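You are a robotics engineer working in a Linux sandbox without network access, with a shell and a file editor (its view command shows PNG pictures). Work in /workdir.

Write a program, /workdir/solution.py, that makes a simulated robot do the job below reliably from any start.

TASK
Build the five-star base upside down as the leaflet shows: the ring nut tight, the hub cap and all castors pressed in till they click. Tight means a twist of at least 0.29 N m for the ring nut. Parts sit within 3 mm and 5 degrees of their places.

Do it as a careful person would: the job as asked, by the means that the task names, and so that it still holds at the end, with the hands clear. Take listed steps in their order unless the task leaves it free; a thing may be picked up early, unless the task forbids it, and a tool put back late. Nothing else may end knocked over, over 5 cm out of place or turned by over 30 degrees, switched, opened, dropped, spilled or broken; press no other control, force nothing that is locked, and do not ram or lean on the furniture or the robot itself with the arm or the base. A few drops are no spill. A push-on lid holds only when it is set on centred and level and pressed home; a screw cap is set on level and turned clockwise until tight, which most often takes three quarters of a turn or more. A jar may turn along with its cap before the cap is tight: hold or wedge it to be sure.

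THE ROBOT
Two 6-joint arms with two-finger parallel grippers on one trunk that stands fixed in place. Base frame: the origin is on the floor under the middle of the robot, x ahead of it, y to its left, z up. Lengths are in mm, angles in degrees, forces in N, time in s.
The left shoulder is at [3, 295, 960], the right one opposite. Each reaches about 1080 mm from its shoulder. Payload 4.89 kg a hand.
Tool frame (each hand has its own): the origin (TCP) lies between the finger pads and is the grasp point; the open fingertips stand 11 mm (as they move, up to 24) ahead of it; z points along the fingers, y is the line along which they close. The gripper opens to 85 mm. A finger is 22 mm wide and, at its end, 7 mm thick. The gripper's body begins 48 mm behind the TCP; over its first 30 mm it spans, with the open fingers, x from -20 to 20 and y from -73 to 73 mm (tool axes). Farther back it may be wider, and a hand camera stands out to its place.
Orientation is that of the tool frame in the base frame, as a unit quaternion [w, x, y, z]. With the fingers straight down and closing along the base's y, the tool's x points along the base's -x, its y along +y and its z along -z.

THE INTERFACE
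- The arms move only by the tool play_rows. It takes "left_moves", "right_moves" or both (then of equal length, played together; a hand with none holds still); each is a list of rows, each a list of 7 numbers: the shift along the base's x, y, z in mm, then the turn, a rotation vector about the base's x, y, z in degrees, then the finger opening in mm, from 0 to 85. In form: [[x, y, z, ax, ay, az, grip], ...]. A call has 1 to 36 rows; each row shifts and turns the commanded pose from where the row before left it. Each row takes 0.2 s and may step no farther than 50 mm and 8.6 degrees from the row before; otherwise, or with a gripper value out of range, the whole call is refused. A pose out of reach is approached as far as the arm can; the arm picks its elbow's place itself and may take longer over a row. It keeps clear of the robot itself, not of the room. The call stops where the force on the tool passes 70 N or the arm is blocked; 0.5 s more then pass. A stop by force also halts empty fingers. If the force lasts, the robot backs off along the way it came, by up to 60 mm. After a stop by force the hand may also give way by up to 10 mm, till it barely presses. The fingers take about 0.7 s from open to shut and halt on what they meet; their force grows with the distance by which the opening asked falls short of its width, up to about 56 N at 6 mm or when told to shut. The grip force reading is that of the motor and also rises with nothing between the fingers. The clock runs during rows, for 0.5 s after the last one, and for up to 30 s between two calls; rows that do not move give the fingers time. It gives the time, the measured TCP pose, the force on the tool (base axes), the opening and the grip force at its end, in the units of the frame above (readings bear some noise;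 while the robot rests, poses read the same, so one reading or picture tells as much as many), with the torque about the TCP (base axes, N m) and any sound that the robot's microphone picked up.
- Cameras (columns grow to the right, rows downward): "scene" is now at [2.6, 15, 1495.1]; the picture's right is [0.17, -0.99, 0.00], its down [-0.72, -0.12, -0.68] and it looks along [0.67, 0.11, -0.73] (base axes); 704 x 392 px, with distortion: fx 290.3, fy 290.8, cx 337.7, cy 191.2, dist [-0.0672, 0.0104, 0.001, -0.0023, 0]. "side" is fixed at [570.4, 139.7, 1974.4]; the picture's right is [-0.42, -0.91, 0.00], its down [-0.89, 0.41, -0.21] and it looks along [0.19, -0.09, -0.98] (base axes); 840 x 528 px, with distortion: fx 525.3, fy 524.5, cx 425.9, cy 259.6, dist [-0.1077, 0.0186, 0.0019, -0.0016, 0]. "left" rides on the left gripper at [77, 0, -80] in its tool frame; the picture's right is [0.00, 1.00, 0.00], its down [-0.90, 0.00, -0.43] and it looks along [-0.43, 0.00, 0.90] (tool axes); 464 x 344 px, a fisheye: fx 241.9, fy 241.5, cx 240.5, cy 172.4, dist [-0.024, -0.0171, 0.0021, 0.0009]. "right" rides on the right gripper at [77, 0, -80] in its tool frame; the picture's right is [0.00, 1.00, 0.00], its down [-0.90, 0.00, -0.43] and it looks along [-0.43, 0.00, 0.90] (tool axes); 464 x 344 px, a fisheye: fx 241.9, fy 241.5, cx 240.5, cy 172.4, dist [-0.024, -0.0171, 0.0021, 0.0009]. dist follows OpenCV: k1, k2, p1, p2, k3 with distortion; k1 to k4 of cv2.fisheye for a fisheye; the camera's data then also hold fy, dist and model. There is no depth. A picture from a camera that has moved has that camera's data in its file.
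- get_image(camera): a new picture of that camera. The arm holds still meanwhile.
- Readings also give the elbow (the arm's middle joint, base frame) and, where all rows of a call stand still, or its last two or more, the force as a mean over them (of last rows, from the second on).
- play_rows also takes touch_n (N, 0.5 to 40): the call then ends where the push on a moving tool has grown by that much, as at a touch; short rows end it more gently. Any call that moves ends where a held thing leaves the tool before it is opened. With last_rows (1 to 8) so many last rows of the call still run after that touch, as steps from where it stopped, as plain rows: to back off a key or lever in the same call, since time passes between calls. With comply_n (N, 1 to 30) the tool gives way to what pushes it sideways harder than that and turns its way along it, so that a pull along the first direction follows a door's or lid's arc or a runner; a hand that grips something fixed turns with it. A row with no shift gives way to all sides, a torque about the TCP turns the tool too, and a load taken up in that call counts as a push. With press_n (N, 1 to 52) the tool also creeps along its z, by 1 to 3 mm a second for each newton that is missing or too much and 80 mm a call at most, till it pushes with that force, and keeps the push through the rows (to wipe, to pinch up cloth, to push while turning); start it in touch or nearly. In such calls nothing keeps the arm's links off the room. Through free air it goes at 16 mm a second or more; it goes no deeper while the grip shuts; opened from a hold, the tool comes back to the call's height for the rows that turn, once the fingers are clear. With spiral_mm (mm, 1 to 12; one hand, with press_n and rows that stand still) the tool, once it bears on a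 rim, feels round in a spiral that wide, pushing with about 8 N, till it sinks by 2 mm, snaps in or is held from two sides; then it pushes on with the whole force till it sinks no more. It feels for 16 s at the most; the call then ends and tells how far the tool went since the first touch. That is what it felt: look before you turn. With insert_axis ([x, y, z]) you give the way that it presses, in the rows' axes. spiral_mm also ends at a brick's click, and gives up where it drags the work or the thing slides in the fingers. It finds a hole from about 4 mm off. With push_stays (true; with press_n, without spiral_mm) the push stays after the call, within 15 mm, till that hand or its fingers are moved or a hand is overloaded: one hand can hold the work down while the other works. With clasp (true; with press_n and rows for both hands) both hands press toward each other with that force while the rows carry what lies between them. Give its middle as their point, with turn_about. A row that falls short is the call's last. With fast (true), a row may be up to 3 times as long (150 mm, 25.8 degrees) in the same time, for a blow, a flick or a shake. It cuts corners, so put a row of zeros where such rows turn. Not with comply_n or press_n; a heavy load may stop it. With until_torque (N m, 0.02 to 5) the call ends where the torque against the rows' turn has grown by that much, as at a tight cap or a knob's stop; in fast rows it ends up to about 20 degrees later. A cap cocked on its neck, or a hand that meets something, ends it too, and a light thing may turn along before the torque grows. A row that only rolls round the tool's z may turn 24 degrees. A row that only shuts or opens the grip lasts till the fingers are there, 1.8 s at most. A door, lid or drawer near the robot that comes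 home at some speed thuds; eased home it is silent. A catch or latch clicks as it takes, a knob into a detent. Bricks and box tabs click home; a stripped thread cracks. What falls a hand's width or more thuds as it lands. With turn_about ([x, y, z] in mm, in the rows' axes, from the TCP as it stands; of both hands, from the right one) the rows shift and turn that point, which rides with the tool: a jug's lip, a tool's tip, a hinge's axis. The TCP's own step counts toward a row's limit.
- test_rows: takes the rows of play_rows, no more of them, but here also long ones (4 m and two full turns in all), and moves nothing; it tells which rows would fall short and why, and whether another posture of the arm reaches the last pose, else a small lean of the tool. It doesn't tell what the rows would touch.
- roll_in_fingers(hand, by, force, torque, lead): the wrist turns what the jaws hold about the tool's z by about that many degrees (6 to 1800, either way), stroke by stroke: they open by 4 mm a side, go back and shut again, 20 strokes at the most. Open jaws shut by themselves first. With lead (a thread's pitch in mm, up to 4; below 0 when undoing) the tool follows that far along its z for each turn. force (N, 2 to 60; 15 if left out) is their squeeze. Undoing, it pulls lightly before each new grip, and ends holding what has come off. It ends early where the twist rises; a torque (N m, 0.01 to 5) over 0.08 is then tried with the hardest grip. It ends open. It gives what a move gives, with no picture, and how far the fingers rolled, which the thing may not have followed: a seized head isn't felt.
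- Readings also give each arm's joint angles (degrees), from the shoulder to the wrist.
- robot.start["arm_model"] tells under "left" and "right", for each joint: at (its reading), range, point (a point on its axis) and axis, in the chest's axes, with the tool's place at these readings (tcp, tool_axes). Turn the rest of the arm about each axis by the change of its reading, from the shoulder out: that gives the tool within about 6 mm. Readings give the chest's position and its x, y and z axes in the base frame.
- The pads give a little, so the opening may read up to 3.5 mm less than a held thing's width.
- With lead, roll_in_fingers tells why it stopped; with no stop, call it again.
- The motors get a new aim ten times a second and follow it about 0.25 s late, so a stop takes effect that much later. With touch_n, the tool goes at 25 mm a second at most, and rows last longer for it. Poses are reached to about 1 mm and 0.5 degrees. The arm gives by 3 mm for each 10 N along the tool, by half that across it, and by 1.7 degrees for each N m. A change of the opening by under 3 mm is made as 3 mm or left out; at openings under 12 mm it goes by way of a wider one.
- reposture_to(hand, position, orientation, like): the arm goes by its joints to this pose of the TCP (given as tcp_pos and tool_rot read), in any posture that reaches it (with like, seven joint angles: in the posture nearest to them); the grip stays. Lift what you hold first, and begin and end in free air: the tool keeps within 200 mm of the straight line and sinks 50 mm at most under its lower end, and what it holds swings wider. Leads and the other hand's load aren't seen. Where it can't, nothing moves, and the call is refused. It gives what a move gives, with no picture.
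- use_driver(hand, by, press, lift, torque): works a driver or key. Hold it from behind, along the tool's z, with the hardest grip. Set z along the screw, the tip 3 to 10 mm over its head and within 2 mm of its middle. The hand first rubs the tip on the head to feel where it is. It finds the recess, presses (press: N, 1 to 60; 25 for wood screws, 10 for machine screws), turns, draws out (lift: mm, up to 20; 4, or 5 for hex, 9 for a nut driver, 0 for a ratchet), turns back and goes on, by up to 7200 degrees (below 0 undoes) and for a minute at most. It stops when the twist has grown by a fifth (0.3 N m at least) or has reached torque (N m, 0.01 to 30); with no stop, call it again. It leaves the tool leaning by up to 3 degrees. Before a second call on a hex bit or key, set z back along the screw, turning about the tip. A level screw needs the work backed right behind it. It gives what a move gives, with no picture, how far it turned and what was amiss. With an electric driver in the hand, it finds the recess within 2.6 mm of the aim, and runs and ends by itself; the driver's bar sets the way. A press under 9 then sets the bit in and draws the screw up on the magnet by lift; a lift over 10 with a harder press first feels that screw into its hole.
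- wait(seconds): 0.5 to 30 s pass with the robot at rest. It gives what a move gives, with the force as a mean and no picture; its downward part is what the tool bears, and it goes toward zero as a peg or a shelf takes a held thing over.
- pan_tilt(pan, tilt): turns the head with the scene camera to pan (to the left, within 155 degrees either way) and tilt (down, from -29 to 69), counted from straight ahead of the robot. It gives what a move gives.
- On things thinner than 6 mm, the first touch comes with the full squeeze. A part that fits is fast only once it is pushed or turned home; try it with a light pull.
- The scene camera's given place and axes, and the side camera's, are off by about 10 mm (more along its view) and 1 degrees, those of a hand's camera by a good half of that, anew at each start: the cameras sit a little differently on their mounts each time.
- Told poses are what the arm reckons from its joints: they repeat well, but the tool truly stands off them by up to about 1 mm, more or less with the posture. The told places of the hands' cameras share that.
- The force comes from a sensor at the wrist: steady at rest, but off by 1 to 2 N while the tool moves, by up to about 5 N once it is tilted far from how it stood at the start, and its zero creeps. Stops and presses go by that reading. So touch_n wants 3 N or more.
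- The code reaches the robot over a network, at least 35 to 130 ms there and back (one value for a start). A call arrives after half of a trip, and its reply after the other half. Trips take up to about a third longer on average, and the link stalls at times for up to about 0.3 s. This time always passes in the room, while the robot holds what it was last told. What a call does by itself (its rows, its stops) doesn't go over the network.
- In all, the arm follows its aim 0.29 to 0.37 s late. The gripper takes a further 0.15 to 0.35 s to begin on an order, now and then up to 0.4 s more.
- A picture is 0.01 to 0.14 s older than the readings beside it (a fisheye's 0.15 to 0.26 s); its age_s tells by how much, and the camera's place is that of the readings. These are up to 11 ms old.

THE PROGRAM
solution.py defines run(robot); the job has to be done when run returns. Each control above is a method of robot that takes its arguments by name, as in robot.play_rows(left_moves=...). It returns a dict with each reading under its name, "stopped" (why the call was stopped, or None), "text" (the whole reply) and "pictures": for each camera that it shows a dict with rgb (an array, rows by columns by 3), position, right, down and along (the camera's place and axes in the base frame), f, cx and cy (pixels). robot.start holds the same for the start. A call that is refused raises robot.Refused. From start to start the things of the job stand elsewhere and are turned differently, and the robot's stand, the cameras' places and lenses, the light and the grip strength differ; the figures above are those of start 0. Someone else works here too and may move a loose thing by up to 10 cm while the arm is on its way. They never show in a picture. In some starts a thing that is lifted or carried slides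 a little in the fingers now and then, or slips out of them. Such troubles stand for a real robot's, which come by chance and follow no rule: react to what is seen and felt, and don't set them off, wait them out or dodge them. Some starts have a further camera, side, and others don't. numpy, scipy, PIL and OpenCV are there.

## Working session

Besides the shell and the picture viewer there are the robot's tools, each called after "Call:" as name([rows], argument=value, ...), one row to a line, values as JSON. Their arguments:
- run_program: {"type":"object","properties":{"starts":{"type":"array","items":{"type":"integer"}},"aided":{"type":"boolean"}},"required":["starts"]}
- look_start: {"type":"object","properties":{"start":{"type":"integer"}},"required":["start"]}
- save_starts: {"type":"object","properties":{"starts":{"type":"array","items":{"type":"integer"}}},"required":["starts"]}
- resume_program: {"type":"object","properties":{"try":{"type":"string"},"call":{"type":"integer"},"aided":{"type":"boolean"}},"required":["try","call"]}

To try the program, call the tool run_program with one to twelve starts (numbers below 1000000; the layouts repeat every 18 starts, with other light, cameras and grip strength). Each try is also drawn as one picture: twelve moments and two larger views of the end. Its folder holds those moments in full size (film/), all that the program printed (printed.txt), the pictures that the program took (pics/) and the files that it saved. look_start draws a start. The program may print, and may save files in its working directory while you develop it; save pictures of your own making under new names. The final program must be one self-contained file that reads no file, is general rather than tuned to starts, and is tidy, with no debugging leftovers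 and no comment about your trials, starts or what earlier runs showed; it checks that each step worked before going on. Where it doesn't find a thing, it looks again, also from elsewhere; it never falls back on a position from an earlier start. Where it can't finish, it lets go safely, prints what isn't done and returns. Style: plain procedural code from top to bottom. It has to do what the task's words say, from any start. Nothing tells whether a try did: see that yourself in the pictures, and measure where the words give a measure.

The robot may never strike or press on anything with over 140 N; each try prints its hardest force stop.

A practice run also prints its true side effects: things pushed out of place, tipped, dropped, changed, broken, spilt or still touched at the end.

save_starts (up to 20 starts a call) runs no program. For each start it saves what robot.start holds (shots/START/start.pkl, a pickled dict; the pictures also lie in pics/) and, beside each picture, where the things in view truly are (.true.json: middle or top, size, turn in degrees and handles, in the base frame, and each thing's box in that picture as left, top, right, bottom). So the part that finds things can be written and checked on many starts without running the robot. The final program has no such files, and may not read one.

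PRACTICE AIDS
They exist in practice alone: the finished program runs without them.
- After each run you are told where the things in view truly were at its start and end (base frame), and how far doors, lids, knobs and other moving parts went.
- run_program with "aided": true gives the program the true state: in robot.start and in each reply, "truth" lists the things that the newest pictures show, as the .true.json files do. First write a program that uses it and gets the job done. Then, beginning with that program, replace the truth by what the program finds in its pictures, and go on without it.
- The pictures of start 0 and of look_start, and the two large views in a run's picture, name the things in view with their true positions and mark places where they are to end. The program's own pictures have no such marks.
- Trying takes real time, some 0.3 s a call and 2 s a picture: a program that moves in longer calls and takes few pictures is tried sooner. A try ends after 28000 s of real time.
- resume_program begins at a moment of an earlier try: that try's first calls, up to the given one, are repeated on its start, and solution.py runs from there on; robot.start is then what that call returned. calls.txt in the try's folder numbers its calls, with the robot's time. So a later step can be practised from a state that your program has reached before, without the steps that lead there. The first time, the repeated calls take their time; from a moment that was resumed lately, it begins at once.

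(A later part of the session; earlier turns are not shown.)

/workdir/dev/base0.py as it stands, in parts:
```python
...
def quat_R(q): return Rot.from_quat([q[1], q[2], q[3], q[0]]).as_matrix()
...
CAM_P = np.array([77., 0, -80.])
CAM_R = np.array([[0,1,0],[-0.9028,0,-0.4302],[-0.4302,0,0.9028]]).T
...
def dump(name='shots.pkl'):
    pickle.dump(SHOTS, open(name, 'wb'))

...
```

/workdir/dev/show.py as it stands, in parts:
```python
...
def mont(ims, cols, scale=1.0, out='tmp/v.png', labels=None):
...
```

View /workdir/tmp/v.png

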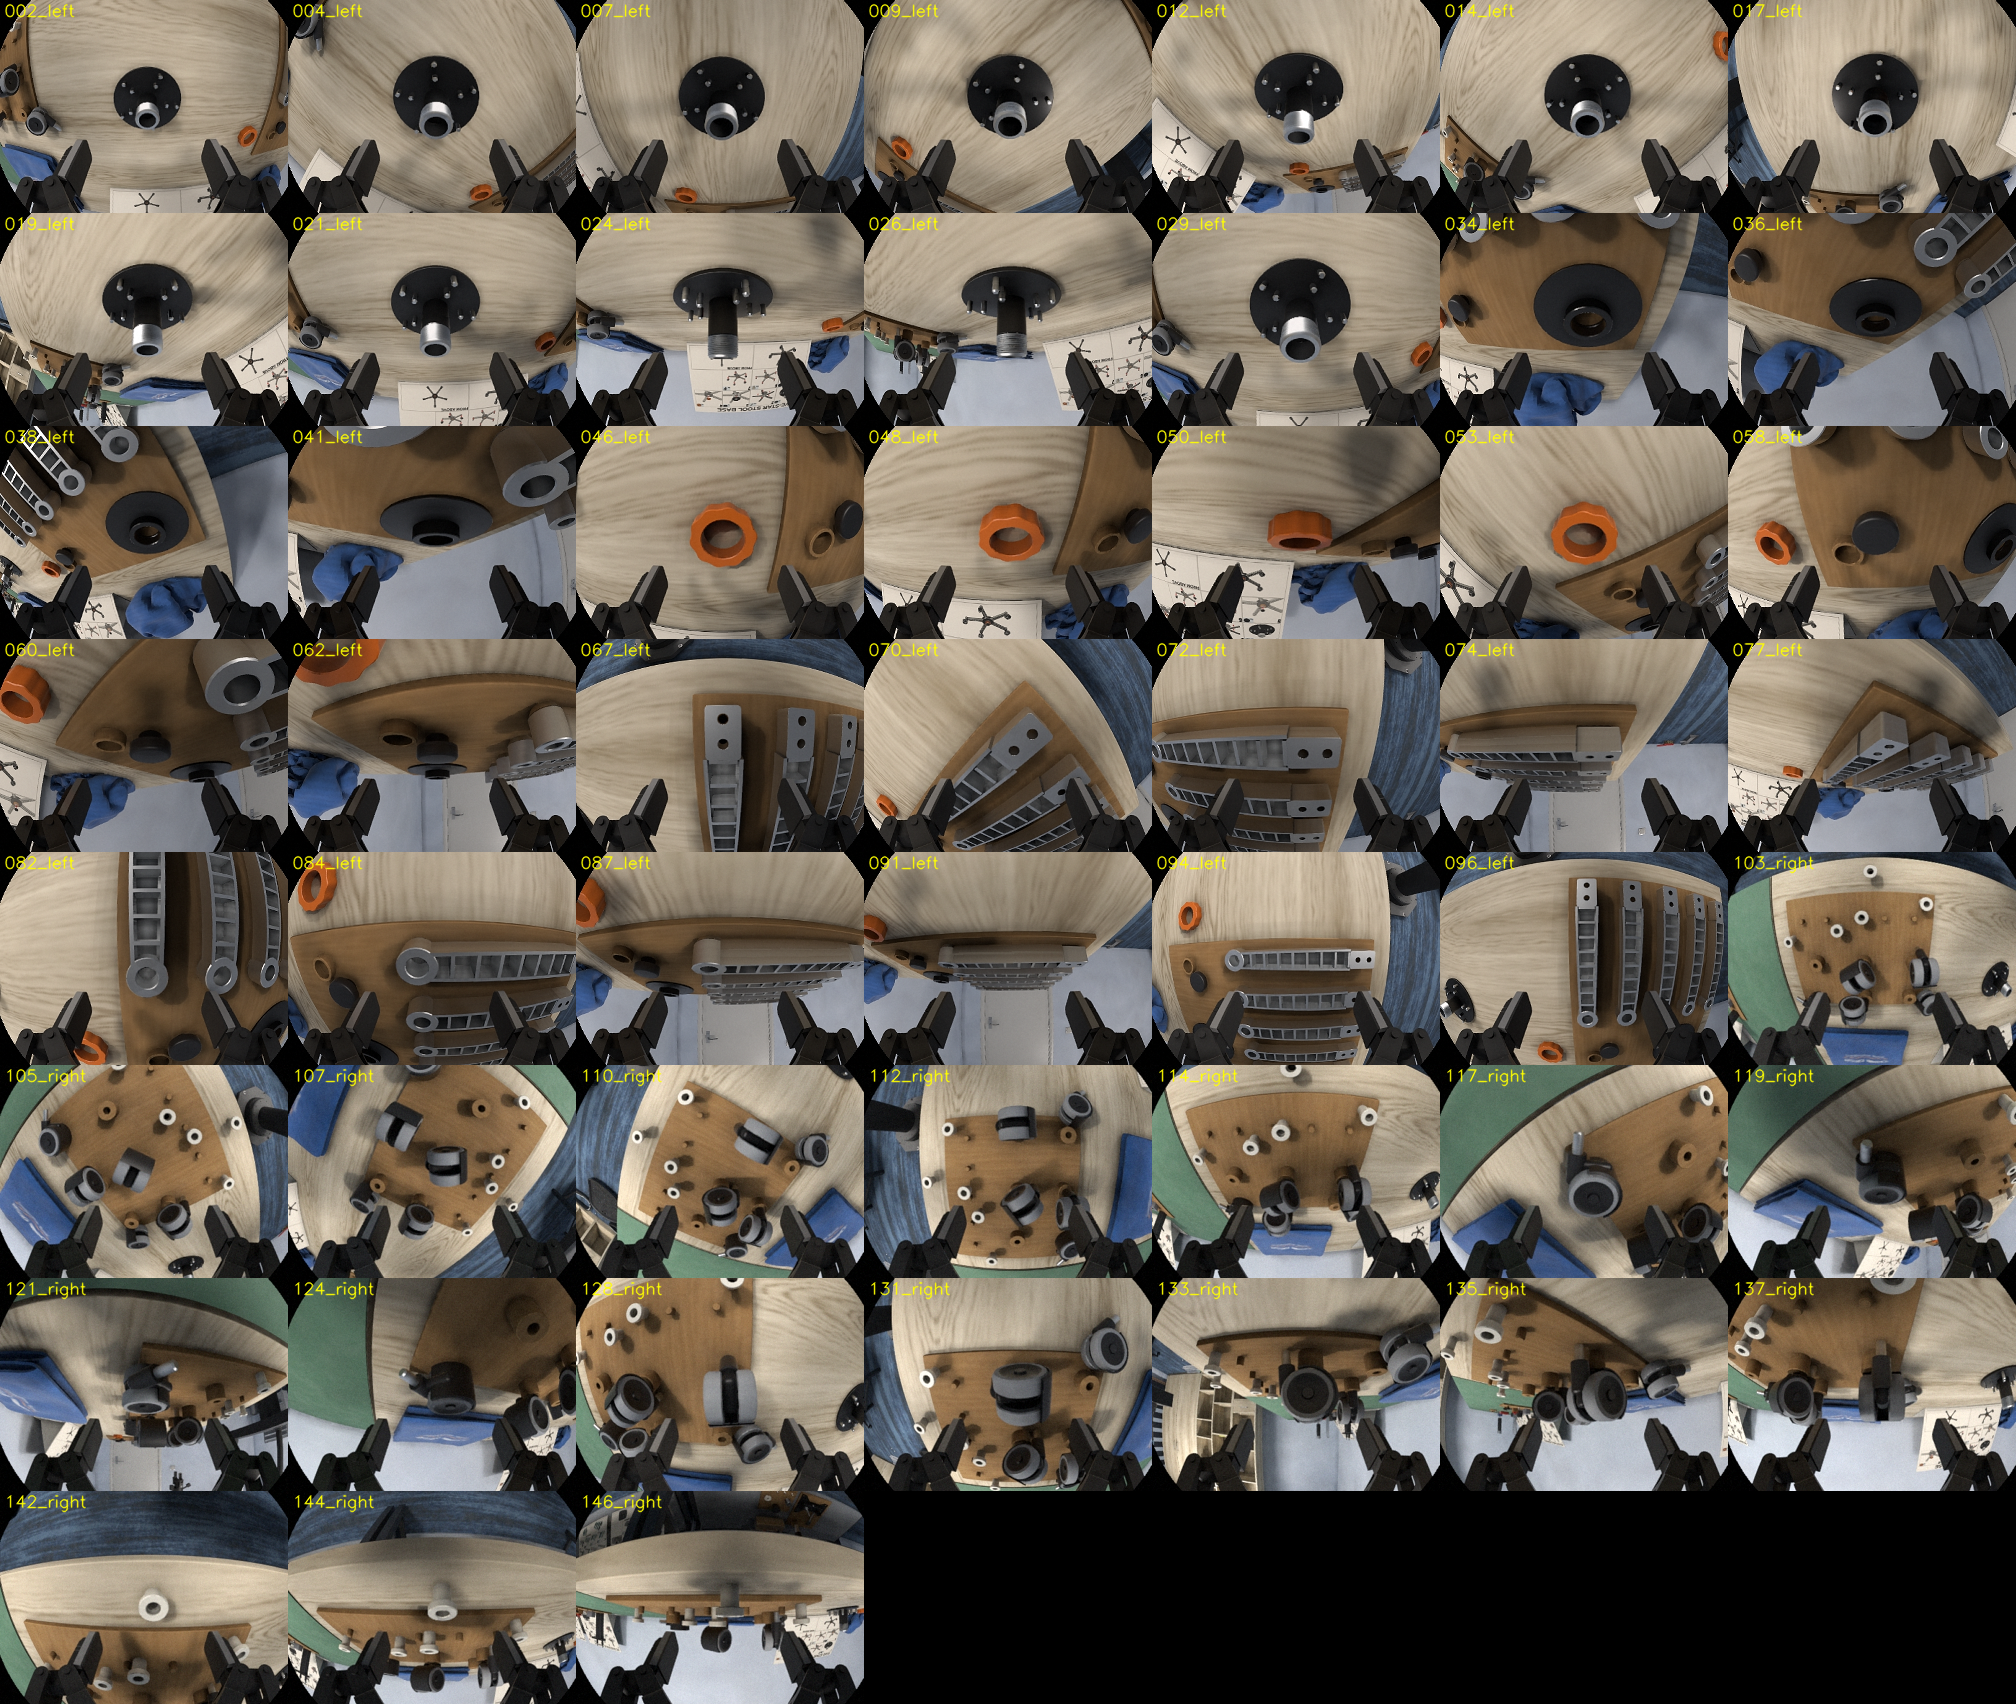

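```bash
cd /workdir; cat > dev/cam0.py <<'E'
import sys; sys.path.insert(0,'dev')
from base0 import *
from show import mont
from scipy.optimize import least_squares
def view(shot):
    name,h,r=shot; p=r['pictures'][h]
    A=np.array([p['right'],p['down'],p['along']]).T
    u,_,vt=np.linalg.svd(A); A=u@vt
    return dict(name=name,hand=h,rgb=p['rgb'],c0=np.array(p['position'],float),A0=A,K=(p['f'],p['fy'],p['cx'],p['cy']),D=np.array(p['dist']),tcp=np.array(r[h+'_tcp_pos']),Rt=quat_R(r[h+'_tool_rot']))
def setcal(v,m):
    v['c']=v['c0']+v['A0']@m[:3]; v['A']=v['A0']@Rot.from_rotvec(np.radians(m[3:6])).as_matrix()
def proj(v,P):
    q=(np.asarray(P,float)-v['c'])@v['A']
    r=np.hypot(q[...,0],q[...,1])+1e-9; t=np.arctan2(r,q[...,2]); t2=t*t; D=v['D']
    s=t*(1+t2*(D[0]+t2*(D[1]+t2*(D[2]+t2*D[3]))))/r
    return np.stack([v['K'][0]*q[...,0]*s+v['K'][2],v['K'][1]*q[...,1]*s+v['K'][3]],-1)
def rays(v,uv):
    uv=np.asarray(uv,float); x=(uv[...,0]-v['K'][2])/v['K'][0]; y=(uv[...,1]-v['K'][3])/v['K'][1]
    r=np.hypot(x,y)+1e-9; t=r.copy(); D=v['D']
    for _ in range(8):
        t2=t*t; t=r/(1+t2*(D[0]+t2*(D[1]+t2*(D[2]+t2*D[3]))))
    return np.stack([x/r*np.sin(t),y/r*np.sin(t),np.cos(t)],-1)@v['A'].T
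def onplane(v,uv,z):
    d=rays(v,uv); return v['c']+d*((z-v['c'][2])/d[...,2])[...,None]
def rect(v,o,ex,ey,w,h,res):
    X,Y=np.meshgrid((np.arange(w)-(w-1)/2)*res,(np.arange(h)-(h-1)/2)*res)
    P=np.asarray(o,float)+X[...,None]*np.asarray(ex,float)+Y[...,None]*np.asarray(ey,float)
    uv=proj(v,P).astype(np.float32)
    return cv2.remap(v['rgb'],uv[...,0],uv[...,1],cv2.INTER_CUBIC),uv
def top(v,o,half,res):
    n=int(2*half/res)
    return rect(v,o,[0,-1,0],[-1,0,0],n,n,res)
def load(run):
    import glob
    V=[view(s) for s in pickle.load(open(glob.glob(f'runs/{run}*/shots.pkl')[0],'rb'))]
    for v in V: setcal(v,np.zeros(6))
    return V
E
cat > tmp/c1.py <<'E'
import sys; sys.path.insert(0,'dev')
from cam0 import *
V=load('005')
for h in ('left','right'):
    M=np.array([np.r_[v['Rt'].T@(v['c0']-v['tcp']),Rot.from_matrix(CAM_R.T@v['Rt'].T@v['A0']).as_rotvec(degrees=True)] for v in V if v['hand']==h])
    print(h,M.mean(0).round(3),M.std(0).round(3))
def okmask(uv):
    u,w=uv[...,0],uv[...,1]
    return (u>6)&(u<458)&(w>6)&(w<338)&(np.hypot(u-240,w-172)<235)&~((w>205)&((u<175)|(u>310)))
def matches(a,b,o,z,half=260,res=1.0):
    ia,ua=top(a,[o[0],o[1],z],half,res); ib,ub=top(b,[o[0],o[1],z],half,res)
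    def prep(i):
        g=cv2.cvtColor(i,cv2.COLOR_RGB2GRAY).astype(np.float32); g=np.log(g+10)
        return cv2.GaussianBlur(g,(0,0),1.0)-cv2.GaussianBlur(g,(0,0),5)
    ga,gb=prep(ia),prep(ib)
    m=cv2.erode((okmask(ua)&okmask(ub)).astype(np.uint8),np.ones((41,41)))
    pts=cv2.goodFeaturesToTrack(ga,150,0.001,14,mask=m,blockSize=15)
    out=[]
    if pts is None: return out
    n=ga.shape[0]
    for x,y in pts[:,0].astype(int):
        R=14;S=22
        if min(x,y)<R+S or max(x,y)>=n-R-S: continue
        c=cv2.matchTemplate(gb[y-R-S:y+R+S+1,x-R-S:x+R+S+1],ga[y-R:y+R+1,x-R:x+R+1],cv2.TM_CCOEFF_NORMED)
        j,i=np.unravel_index(c.argmax(),c.shape)
        if c[j,i]<0.8 or min(i,j)==0 or max(i,j)==2*S: continue
        g=np.array([c[j,i+1]-c[j,i-1],c[j+1,i]-c[j-1,i]])/2
        Hs=np.array([[c[j,i+1]+c[j,i-1]-2*c[j,i],0],[0,c[j+1,i]+c[j-1,i]-2*c[j,i]]]); Hs[0,1]=Hs[1,0]=(c[j+1,i+1]+c[j-1,i-1]-c[j+1,i-1]-c[j-1,i+1])/4
        if np.linalg.eigvalsh(-Hs)[0]<0.004: continue
        d=np.array([i-S,j-S])-np.linalg.solve(Hs,g)
        P=lambda x,y: np.array([o[0]-(y-(n-1)/2)*res,o[1]-(x-(n-1)/2)*res,z])
        out.append(np.r_[proj(a,P(x,y)),proj(b,P(x+d[0],y+d[1]))])
    return out
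cal={}
for h,o,name,z in (('left',[852,80],'hub',740),('right',[780,-280],'R0',749)):
    W=[v for v in V if v['name']==name]
    m=np.zeros(6)
    for it in range(3):
        for v in W: setcal(v,m)
        Ms=[(i,j,np.array(matches(W[i],W[j],o,z))) for i in range(len(W)) for j in range(i)]
        Ms=[x for x in Ms if len(x[2])>3]
        def res(x):
            for v in W: setcal(v,x[:6])
            return np.concatenate([(onplane(W[i],M[:,:2],x[6])-onplane(W[j],M[:,2:],x[6]))[:,:2].ravel() for i,j,M in Ms])
        x=np.r_[m,z]
        for fs in (3,1,0.4): x=least_squares(res,x,loss='cauchy',f_scale=fs).x
        r=res(x); m=x[:6]
        print(h,len(Ms),len(r)//2,x.round(2),np.median(abs(r)).round(2),(abs(r)<1).mean())
    cal[h]=m
pickle.dump(cal,open('tmp/cal005.pkl','wb'))
E
time python3 tmp/c1.py
```

```text
left [ 7.7057e+01  1.0400e-01 -8.0378e+01  1.9000e-02 -1.1900e-01  7.6000e-02] [0.348 0.328 0.185 0.07  0.071 0.065]
right [ 7.6268e+01  3.5500e-01 -8.0896e+01 -6.0000e-03 -9.9000e-02  8.2000e-02] [0.646 0.509 0.34  0.067 0.069 0.067]
left 66 1420 [ 2.1900e+00 -2.4400e+00  1.2200e+01 -6.9000e-01  4.3000e-01  4.5000e-01
  7.4083e+02] 0.88 0.5299295774647887
left 66 1489 [ 2.3100e+00 -2.3200e+00  1.1890e+01 -6.8000e-01  4.1000e-01  4.5000e-01
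  7.4084e+02] 0.78 0.5654801880456682
left 66 1515 [ 2.3800e+00 -2.3500e+00  1.1820e+01 -6.9000e-01  4.0000e-01  4.6000e-01
  7.4081e+02] 0.78 0.5656765676567657
right 15 320 [-2.8000e+00 -2.0600e+00  8.0760e+01  3.0000e-01  1.0000e-02 -6.2000e-01
  7.5484e+02] 2.67 0.309375
right 15 268 [-1.7800e+00 -4.1400e+00  1.1710e+01  3.2000e-01 -4.6000e-01  6.6000e-01
  7.4251e+02] 2.23 0.32649253731343286
right 15 360 [  0.     1.26 256.85 -11.42   6.    19.52 764.45] 1.34 0.44722222222222224
real	0m19.795s
user	0m22.954s
sys	0m1.962s
```

```bash
cd /workdir; cat > tmp/c2.py <<'E'
exec(open('tmp/c1.py').read().split("cal={}")[0])
np.set_printoptions(suppress=True,linewidth=200)
W=[v for v in V if v['name']=='hub']; o=[852,80]; z=740
m=np.array([2.3,-2.3,11.9,-.69,.4,.45])
for v in W: setcal(v,m); v['K0']=v['K']; v['D0']=v['D']
Ms=[(i,j,np.array(matches(W[i],W[j],o,z))) for i in range(len(W)) for j in range(i)]
Ms=[x for x in Ms if len(x[2])>3]
def res(x):
    for k,v in enumerate(W):
        setcal(v,x[:6]); K=v['K0']
        if len(x)>7: v['K']=(K[0]*(1+x[7]/100),K[1]*(1+x[8]/100),K[2]+x[9],K[3]+x[10]); v['D']=v['D0']+np.array([x[11],x[12],0,0])/100
        if len(x)>13:
            d=x[13+6*k:19+6*k]; v['c']=v['c']+d[:3]; v['A']=Rot.from_rotvec(np.radians(d[3:])).as_matrix()@v['A']
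    r=[(onplane(W[i],M[:,:2],x[6])-onplane(W[j],M[:,2:],x[6]))[:,:2].ravel() for i,j,M in Ms]
    if len(x)>13: r.append(x[13:]*np.tile([.3,.3,.3,2,2,2],len(W)))
    r.append([10*(x[6]-740)])
    return np.concatenate(r)
x=np.r_[m,z]
for n in (7,13,13+6*len(W)):
    x=np.r_[x,np.zeros(n-len(x))]
    for fs in (1,0.4): x=least_squares(res,x,loss='cauchy',f_scale=fs).x
    r=res(x); print(x[:13].round(2),np.median(abs(r)).round(2),(abs(r)<1).mean())
print(x[13:].reshape(-1,6).round(2))
for v in W: print(np.round(v['Rt'].T@(v['c0']-v['tcp']),1),end=' ')
E
time python3 tmp/c2.py
```

```text
Still running in the background as job /tmp/bash_jobs.1000/2749a9eb4dc1 (pid 1306).
```

```bash
cd /workdir; kill -- -$(cat /tmp/bash_jobs.1000/2749a9eb4dc1/pid); cat /tmp/bash_jobs.1000/2749a9eb4dc1/stdout; cat >> dev/cam0.py <<'E'
np.set_printoptions(suppress=True,linewidth=200)
def gn(f,x,scale,iters=6,eps=1e-3):
    x=np.array(x,float)
    for _ in range(iters):
        r=f(x); J=np.stack([(f(x+eps*e)-r)/eps for e in np.eye(len(x))],1)
        w=1/(1+(r/scale)**2)
        x=x-np.linalg.solve((J*w[:,None]).T@J+1e-6*np.eye(len(x)),J.T@(w*r))
    return x
E
sed -i "s/for fs in (1,0.4): x=.*/for fs in (1,0.4): x=gn(res,x,fs,4)/" tmp/c2.py; export OMP_NUM_THREADS=1 OPENBLAS_NUM_THREADS=1; time timeout 300 python3 -u tmp/c2.py
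```

```text
left [ 77.057   0.104 -80.378   0.019  -0.119   0.076] [0.348 0.328 0.185 0.07  0.071 0.065]
right [ 76.268   0.355 -80.896  -0.006  -0.099   0.082] [0.646 0.509 0.34  0.067 0.069 0.067]
[  2.25  -2.53  12.04  -0.69   0.43   0.44 740.67] 0.78 0.5660314276161819
[  2.45  -4.41  14.21  -0.19   0.19   0.42 740.56  -0.07   0.17  -0.8   -3.2    1.14  -1.3 ] 0.78 0.5767301905717152
[ -1.35 -17.1  225.85  -0.29  -0.02   0.45 740.     1.55   3.09  -0.53  -5.3    4.02  -1.29] 0.0 0.9951028403525954
[[ 33.73  -0.39 -54.32  -0.     0.    -0.  ]
 [  4.84   3.8   -0.03   0.    -0.     0.  ]
 [  3.3    3.67   0.42   0.    -0.    -0.  ]
 [ -0.56   0.21  -0.03   0.     0.     0.  ]
 [ -0.26  -6.71   0.25   0.     0.     0.  ]
 [  7.65  -3.19   0.39  -0.    -0.    -0.  ]
 [  5.49  -5.25  -0.23  -0.    -0.     0.  ]
 [  0.25   7.33  -1.47   0.    -0.     0.  ]
 [ -2.18  -0.16   0.21  -0.     0.    -0.  ]
 [-24.96  -0.59  -1.93  -0.     0.    -0.  ]
 [-16.63  17.89  -3.12   0.     0.    -0.  ]
 [ -9.05   0.94  27.49   0.     0.     0.  ]]
[ 77.8  -0.2 -80.1] [ 77.5   0.3 -80.6] [ 76.8   0.6 -80.3] [ 76.6   0.6 -80.3] [ 77.    0.4 -80.5] [ 77.   -0.5 -80.6] [ 76.8  -0.4 -80.4] [ 77.2  -0.3 -80.4] [ 77.    0.2 -80.5] [ 76.9   0.1 -80.7] [ 77.   -0.5 -80.3] [ 77.6  -0.  -80.4] 
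real	0m10.622s
user	0m10.280s
sys	0m0.611s
```

```bash
cd /workdir; sed -i 's/r=\[(onplane(W\[i\],M\[:,:2\],x\[6\])-onplane(W\[j\],M\[:,2:\],x\[6\]))\[:,:2\].ravel() for i,j,M in Ms\]/r=[(proj(W[j],onplane(W[i],M[:,:2],x[6]))-M[:,2:]).ravel() for i,j,M in Ms]/; s/\[.3,.3,.3,2,2,2\]/[.6,.6,.6,4,4,4]/' tmp/c2.py; sed -i '1i import os; os.environ["OMP_NUM_THREADS"]=os.environ["OPENBLAS_NUM_THREADS"]="1"' dev/cam0.py; time timeout 300 python3 -u tmp/c2.py
```

```text
left [ 77.057   0.104 -80.378   0.019  -0.119   0.076] [0.348 0.328 0.185 0.07  0.071 0.065]
right [ 76.268   0.355 -80.896  -0.006  -0.099   0.082] [0.646 0.509 0.34  0.067 0.069 0.067]
[  2.28  -3.     9.92  -0.73   0.43   0.43 740.02] 0.75 0.573386827148111
[  2.38  -4.91  12.13  -0.07   0.29   0.44 740.    -0.39  -0.12  -0.53  -3.86   2.43  -2.56] 0.72 0.5957873620862588
[  2.51  -4.91  15.45   0.06   0.18   0.42 740.    -0.9   -0.92  -1.    -4.15   1.96  -2.11] 0.6 0.6366307541625857
[[ 1.51  0.01  0.12  0.08  0.22  0.02]
 [ 0.42 -0.49 -0.58  0.12 -0.07  0.1 ]
 [-0.27 -0.54 -0.49  0.15 -0.04 -0.04]
 [-0.53 -0.07 -0.04  0.02 -0.12 -0.03]
 [ 0.72 -0.53  0.19  0.07  0.09  0.09]
 [ 0.32  0.04 -0.32  0.04  0.02 -0.01]
 [-0.13  0.59 -1.32 -0.16 -0.   -0.08]
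 [-0.5  -0.04  0.09  0.04 -0.01  0.05]
 [ 0.05 -0.14  0.91  0.04  0.1   0.02]
 [-1.2   0.44  1.13 -0.    0.15 -0.08]
 [-0.05  1.04  0.28 -0.03  0.02 -0.15]
 [ 0.12  0.25 -0.77 -0.11 -0.07  0.05]]
[ 77.8  -0.2 -80.1] [ 77.5   0.3 -80.6] [ 76.8   0.6 -80.3] [ 76.6   0.6 -80.3] [ 77.    0.4 -80.5] [ 77.   -0.5 -80.6] [ 76.8  -0.4 -80.4] [ 77.2  -0.3 -80.4] [ 77.    0.2 -80.5] [ 76.9   0.1 -80.7] [ 77.   -0.5 -80.3] [ 77.6  -0.  -80.4] 
real	0m8.382s
user	0m8.135s
sys	0m0.580s
```

```bash
cd /workdir; cat > tmp/c3.py <<'E'
import sys; sys.path.insert(0,'dev')
from cam0 import *
V=load('005')
def pin(v,o,half,res,gam=0.7):
    d=np.array(o,float)-v['c']; d/=np.linalg.norm(d); ex=np.cross(d,[0,0,1.]); ex/=np.linalg.norm(ex); ey=np.cross(d,ex)
    n=int(2*half/res); im=rect(v,o,ex,ey,n,n,res)[0]
    return (255*(im/255.)**gam).astype(np.uint8)
for v in V:
    if v['hand']=='left': setcal(v,np.array([2.28,-3,9.92,-.73,.43,.43]))
g=lambda n:[v for v in V if v['name']==n]
ims=[pin(g('hub')[k],[852,80,775],72,0.24) for k in (11,9,1)]+[pin(g('L0')[k],[950,617,758],66,0.22) for k in (0,3)]+[pin(g('L1')[0],[945,342,750],40,0.134)]
mont(ims,3)
E
python3 tmp/c3.py
```

```text
(no output)
```

View /workdir/tmp/v.png

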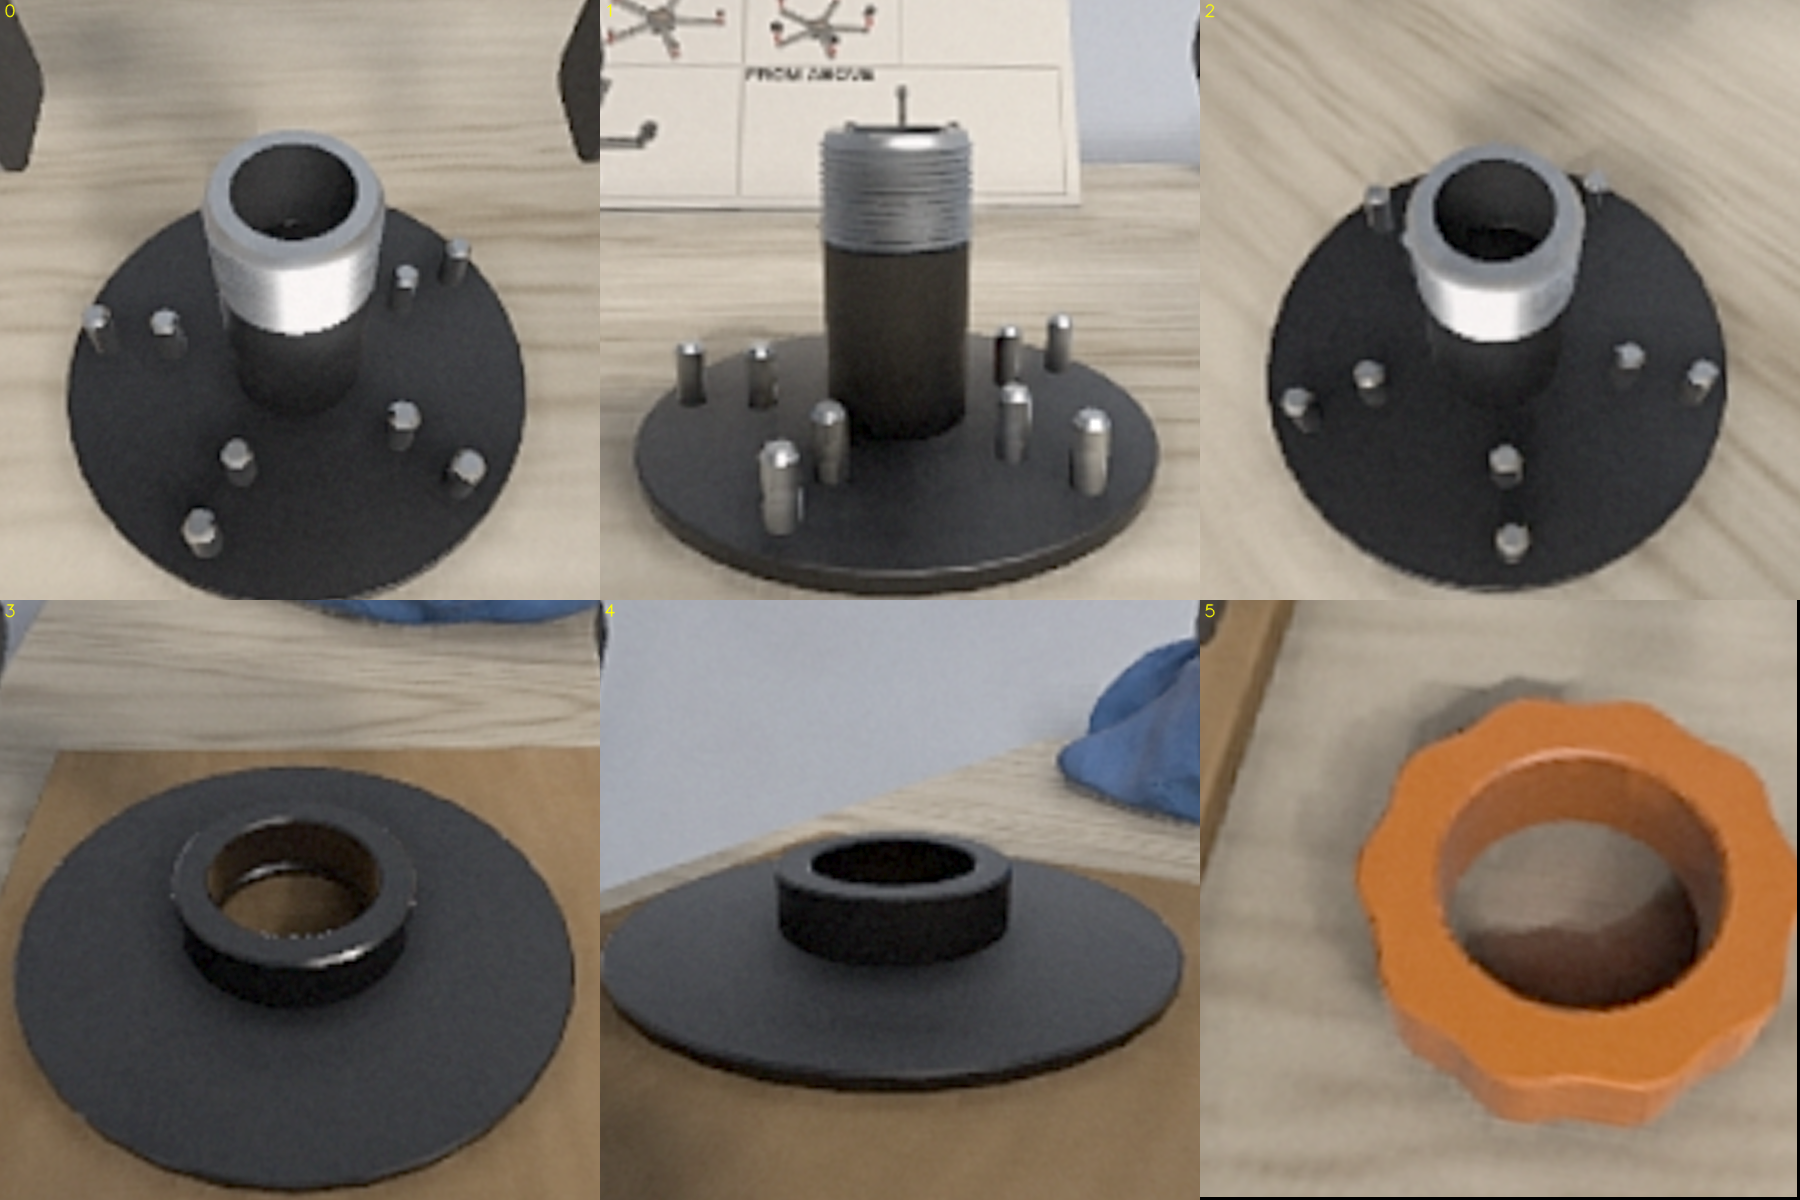

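```bash
cd /workdir; cat > tmp/c4.py <<'E'
import sys; sys.path.insert(0,'dev')
from cam0 import *
V=load('005')
def lum(v):
    if 'L' not in v: v['L']=cv2.GaussianBlur(v['rgb'].astype(np.float32).mean(2),(0,0),0.6)
    return v['L']
def seek(v,P,Q,reach,sign):
    a=proj(v,P); n=proj(v,Q)-a   # Q: points offset in +side direction
    return a,n
def edges(v,P,T,side,reach,sign,img=None):
    a=proj(v,P); t=proj(v,P+0.1*T)-a; n=np.stack([-t[:,1],t[:,0]],1); n/=np.linalg.norm(n,axis=1)[:,None]
    n*=np.sign(((proj(v,P+0.1*side)-a)*n).sum(1))[:,None]
    s=np.arange(-reach-1,reach+1.01,0.25)
    uv=(a[:,None]+s[None,:,None]*n[:,None]).astype(np.float32)
    I=cv2.remap(lum(v) if img is None else img,uv[...,0],uv[...,1],cv2.INTER_CUBIC)
    g=(I[:,4:]-I[:,:-4]); g=g*sign if sign else abs(g); s=s[2:-2]
    k=g[:,1:-1].argmax(1)+1; i=np.arange(len(k))
    d=s[k]+0.25*0.5*(g[i,k-1]-g[i,k+1])/np.minimum(g[i,k-1]+g[i,k+1]-2*g[i,k],-1e-6)
    ok=(g[i,k]>6)&(abs(d)<reach)
    return a+d[:,None]*n,n,ok
th=np.linspace(0,2*np.pi,72,endpoint=False); U=np.stack([np.cos(th),np.sin(th),0*th],1); TT=np.stack([-np.sin(th),np.cos(th),0*th],1); Z=np.array([0,0,1.])
W=[v for v in V if v['name']=='hub']
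def curves(x,v):
    c=np.array([x[6],x[7],x[8]]); face=(U@(v['c']-c))
    tube=abs(U@np.cross(Z,(v['c']-c))/np.hypot(*(v['c']-c)[:2]))
    return [(c+x[9]*U+x[10]*Z,(face<20)&(tube>0.5),1),(c+x[9]*U,face>85,1),(c+x[11]*U+74*Z,face>-1e9,1),(c+x[12]*U+x[13]*Z,face>50,0)]
x=np.r_[2.28,-3,9.92,-.73,.43,.43,852,80,740,62,5,13,18,50,np.zeros(6)]
for v in W: v['K0']=v['K']; v['D0']=v['D']
def put(x,k,v):
    setcal(v,x[:6]); K=v['K0']
    v['K']=(K[0]*(1+x[14]/100),K[1]*(1+x[15]/100),K[2]+x[16],K[3]+x[17]); v['D']=v['D0']+np.array([x[18],x[19],0,0])/100
for prior in (100,100,100,0.05,0.05):
    obs=[]
    for k,v in enumerate(W):
        put(x,k,v); o=[]
        for j,(P,m,sg) in enumerate(curves(x,v)):
            a,n,ok=edges(v,P,TT,U,3,sg); ok&=m
            if j==2 and v['c'][2]<880: ok[:]=False
            o.append((a,n,ok))
        obs.append(o)
    def res(x,split=False):
        r=[]
        for k,v in enumerate(W):
            put(x,k,v)
            r.append([((proj(v,P)-a)*n).sum(1)[ok] for (P,m,sg),(a,n,ok) in zip(curves(x,v),obs[k])])
        if split: return r
        return np.concatenate([np.concatenate(q) for q in r]+[x[14:]*prior])
    x=gn(res,x,0.5,3); r=res(x); print(x.round(2),np.median(abs(r)).round(2),len(r))
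    if prior==100: x0=x.copy(); r0=res(x,True)
for q in r0: print([(np.round(a.mean(),2),np.round(a.std(),2)) if len(a) else None for a in q].__repr__().replace('np.float64',''))
# per view hub offsets
x=x0
for k,v in enumerate(W):
    put(x,k,v)
    def res(d):
        y=x.copy(); y[6:9]+=d
        return np.concatenate([((proj(v,P)-a)*n).sum(1)[ok] for (P,m,sg),(a,n,ok) in zip(curves(y,v),obs[k])])
    d=gn(res,np.zeros(3),0.4); print(d.round(2),np.median(abs(res(d))).round(2), (v['c0']-v['tcp']-v['Rt']@CAM_P).round(1))
E
time python3 tmp/c4.py
```

```text
[  1.39  -3.21   9.86  -0.91   0.69   0.33 851.68  80.83 740.83  62.46   5.14  12.04  17.72  50.7   -0.     0.     0.    -0.     0.     0.  ] 0.19 1409
[  1.52  -3.21   9.95  -0.9    0.65   0.36 851.66  80.86 740.82  62.44   5.13  12.04  17.75  50.78  -0.     0.     0.    -0.     0.     0.  ] 0.19 1472
[  1.53  -3.22   9.95  -0.9    0.65   0.37 851.66  80.87 740.81  62.43   5.14  12.04  17.75  50.79  -0.     0.     0.    -0.     0.     0.  ] 0.19 1472
[  1.5   -2.93  12.42   0.09   1.06   0.35 851.66  80.9  741.57  64.49   3.68  12.27  18.13  50.43  -4.    -3.59   1.49  -3.65   1.94  -4.37] 0.18 1471
[  1.48  -2.92  12.46   0.27   0.88   0.34 851.66  80.9  741.61  64.52   3.66  12.27  18.13  50.43  -4.1   -3.7    0.73  -4.37   2.43  -4.32] 0.18 1466
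[((0.11), (0.17)), ((0.23), (0.19)), ((0.11), (0.17)), ((-0.01), (0.29))]
[((0.1), (0.18)), None, ((-0.03), (0.23)), ((-0.19), (0.25))]
[((-0.16), (0.28)), None, ((0.04), (0.25)), ((0.23), (0.21))]
[((-0.17), (0.47)), None, ((-0.01), (0.22)), ((0.12), (0.15))]
[((0.32), (0.63)), ((-0.26), (0.23)), ((-0.15), (0.73)), ((-0.34), (0.57))]
[((-0.05), (0.2)), None, ((0.02), (0.18)), ((0.04), (0.23))]
[((-0.2), (0.29)), None, ((-0.02), (0.18)), ((0.11), (0.19))]
[((0.15), (0.23)), ((-0.12), (0.18)), ((0.1), (0.2)), ((-0.08), (0.33))]
[((0.06), (0.35)), ((-0.08), (0.24)), ((0.08), (0.26)), ((-0.39), (0.77))]
[((-0.12), (0.45)), ((0.24), (0.24)), None, ((-0.29), (0.91))]
[((-0.22), (0.59)), ((0.14), (0.45)), None, ((-0.07), (0.65))]
[((-0.01), (0.63)), None, ((-0.19), (0.2)), ((-0.28), (0.26))]
[ 0.44 -0.08 -0.89] 0.13 [-0.8 -0.2  0.1]
[-0.12 -0.16  0.01] 0.11 [-0.6 -0.1  0.6]
[0.03 0.08 0.17] 0.14 [-0.6  0.2  0.3]
[-0.04  0.09  0.06] 0.14 [-0.7 -0.1  0.3]
[ 0.23 -0.24 -0.08] 0.18 [-0.5 -0.   0.5]
[ 0.06 -0.08 -0.13] 0.14 [-0.3 -0.4  0.6]
[0.06 0.1  0.36] 0.14 [-0.4 -0.2  0.4]
[0.01 0.11 0.08] 0.15 [-0.4  0.1  0.3]
[ 0.03  0.17 -0.17] 0.16 [-0.2  0.2  0.5]
[ 0.3  -0.15 -0.01] 0.19 [-0.4  0.1  0.5]
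[-0.09  0.05  0.13] 0.18 [-0.5 -0.3  0.3]
[-0.5   0.09  0.5 ] 0.13 [-0.6 -0.   0.4]
real	0m0.950s
user	0m0.906s
sys	0m0.040s
```

```bash
cd /workdir; python3 - <<'E'
s=open('tmp/c4.py').read().split("W=[v for v in V")[0].split("V=load('005')\n")[1]
open('dev/cam0.py','a').write(s+'''
def pin(v,o,half,res,gam=0.7):
    d=np.array(o,float)-v['c']; d/=np.linalg.norm(d); ex=np.cross(d,[0,0,1.]); ex/=np.linalg.norm(ex); ey=np.cross(d,ex)
    n=int(2*half/res); im=rect(v,o,ex,ey,n,n,res)[0]
    return (255*(im/255.)**gam).astype(np.uint8)
def grid(im,res,step=10,gam=1):
    im=(255*(im/255.)**gam).astype(np.uint8); h,w=im.shape[:2]; o=im.copy()
    for k in range(-30,31):
        x=int(round((w-1)/2+k*step/res)); y=int(round((h-1)/2+k*step/res)); col=(255,0,0) if k==0 else (0,255,255)
        cv2.line(o,(x,0),(x,h),col,1); cv2.line(o,(0,y),(w,y),col,1)
    return (im*0.7+o*0.3).astype(np.uint8)
''')
E
cat > tmp/c5.py <<'E'
import sys; sys.path.insert(0,'dev')
from cam0 import *
V=load('005')
W=[v for v in V if v['hand']=='right' and v['name'] in ('R0','R3','R2')]
B=np.array([[608,-295,767],[663,-198,776],[690,-310,776],[713,-355,776],[730,-465,776.]])
x=np.r_[np.zeros(6),B.ravel(),12,5.5]
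def okmask(uv):
    u,w=uv[...,0],uv[...,1]
    return (u>6)&(u<458)&(w>6)&(w<338)&(np.hypot(u-240,w-172)<235)&~((w>205)&((u<175)|(u>310)))
def curves(x): return [(c+r*U,sg) for c in x[6:21].reshape(5,3) for r,sg in ((x[21],-1),(x[22],1))]
for rc in (9,7,5,4,3,3,2,2):
    obs=[]
    for v in W:
        setcal(v,x[:6]); o=[]
        if 'B' not in v: v['B']=cv2.GaussianBlur(v['rgb'][...,2].astype(np.float32),(0,0),0.6)
        for P,sg in curves(x):
            a,n,ok=edges(v,P,TT,U,rc,sg,v['B']); d=v['c']-P[0]
            o.append((a,n,ok&okmask(a)&(d[2]>0.6*np.linalg.norm(d))))
        obs.append(o)
    def res(x):
        r=[]
        for v,o in zip(W,obs):
            setcal(v,x[:6]); r+=[((proj(v,P)-a)*n).sum(1)[ok] for (P,sg),(a,n,ok) in zip(curves(x),o)]
        return np.concatenate(r+[(x[6:21]-B.ravel())*(3 if rc>3 else .3),(x[21:]-[12,5.5])*(30 if rc>3 else 0)])
    x=gn(res,x,rc/4,3); r=res(x); print(x.round(2),np.median(abs(r)).round(2),len(r))
pickle.dump(dict(left=np.array([1.53,-3.22,9.95,-.9,.65,.37]),right=x[:6]),open('tmp/cal005.pkl','wb'))
cal=pickle.load(open('tmp/cal005.pkl','rb'))
for v in V: setcal(v,cal[v['hand']])
g=lambda n:[v for v in V if v['name']==n]
ims=[grid(rect(g('L5')[1],[739,411.5,779.5],[1,0,0],[0,-1,0],1700,330,0.14)[0],0.14,gam=.7),
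grid(rect(g('L5')[0],[739,411.5-13,764.5],[1,0,0],[0,0,-1],1700,330,0.14)[0],0.14,gam=.7),
np.hstack([grid(rect(g('L3')[0],[659,411.5,779.5],[1,0,0],[0,-1,0],850,420,0.1)[0],0.1,gam=.7),grid(rect(g('L4')[0],[819,411.5,779.5],[1,0,0],[0,-1,0],850,420,0.1)[0],0.1,gam=.7)])]
from PIL import Image
Image.fromarray(np.vstack(ims)).save('tmp/v.png')
E
time python3 tmp/c5.py
```

```text
[  -2.75   -3.1     1.3     0.37   -0.23   -0.33  607.4  -295.33  767.07  662.82 -197.87  776.26  690.17 -309.82  776.65  712.77 -355.08  777.03  730.53 -465.54  776.28   11.21    4.24] 0.7 3878
[  -3.1    -2.77    1.59    0.46   -0.17   -0.21  608.12 -294.73  767.83  663.28 -197.73  776.73  690.23 -309.68  776.77  712.84 -354.92  776.92  730.35 -464.66  776.9    11.93    5.48] 0.19 4112
[  -3.09   -2.54    1.53    0.5    -0.18   -0.19  608.18 -294.67  768.01  663.33 -197.71  776.9   690.24 -309.64  776.93  712.83 -354.87  777.08  730.29 -464.56  777.09   11.91    5.49] 0.18 4131
[  -3.09   -2.45    1.52    0.51   -0.18   -0.18  608.2  -294.65  768.06  663.36 -197.71  776.97  690.26 -309.62  777.01  712.84 -354.85  777.14  730.26 -464.5   777.18   11.9     5.48] 0.18 4131
[  -3.04   -2.33    1.55    0.53   -0.19   -0.15  608.27 -294.57  768.13  663.45 -197.68  777.05  690.29 -309.55  777.1   712.83 -354.79  777.22  730.24 -464.34  777.37   11.88    5.47] 0.18 4134
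[  -3.04   -2.3     1.54    0.53   -0.19   -0.15  608.28 -294.56  768.16  663.46 -197.67  777.07  690.29 -309.53  777.11  712.82 -354.78  777.24  730.22 -464.32  777.4    11.88    5.47] 0.18 4134
[  -3.03   -2.29    1.55    0.54   -0.19   -0.14  608.3  -294.54  768.14  663.48 -197.66  777.06  690.3  -309.52  777.11  712.83 -354.76  777.25  730.19 -464.35  777.36   11.87    5.46] 0.17 4126
[  -3.03   -2.28    1.54    0.54   -0.19   -0.14  608.3  -294.53  768.16  663.48 -197.66  777.08  690.3  -309.51  777.13  712.83 -354.76  777.26  730.17 -464.34  777.38   11.87    5.46] 0.17 4128
real	0m3.505s
user	0m3.347s
sys	0m0.139s
```

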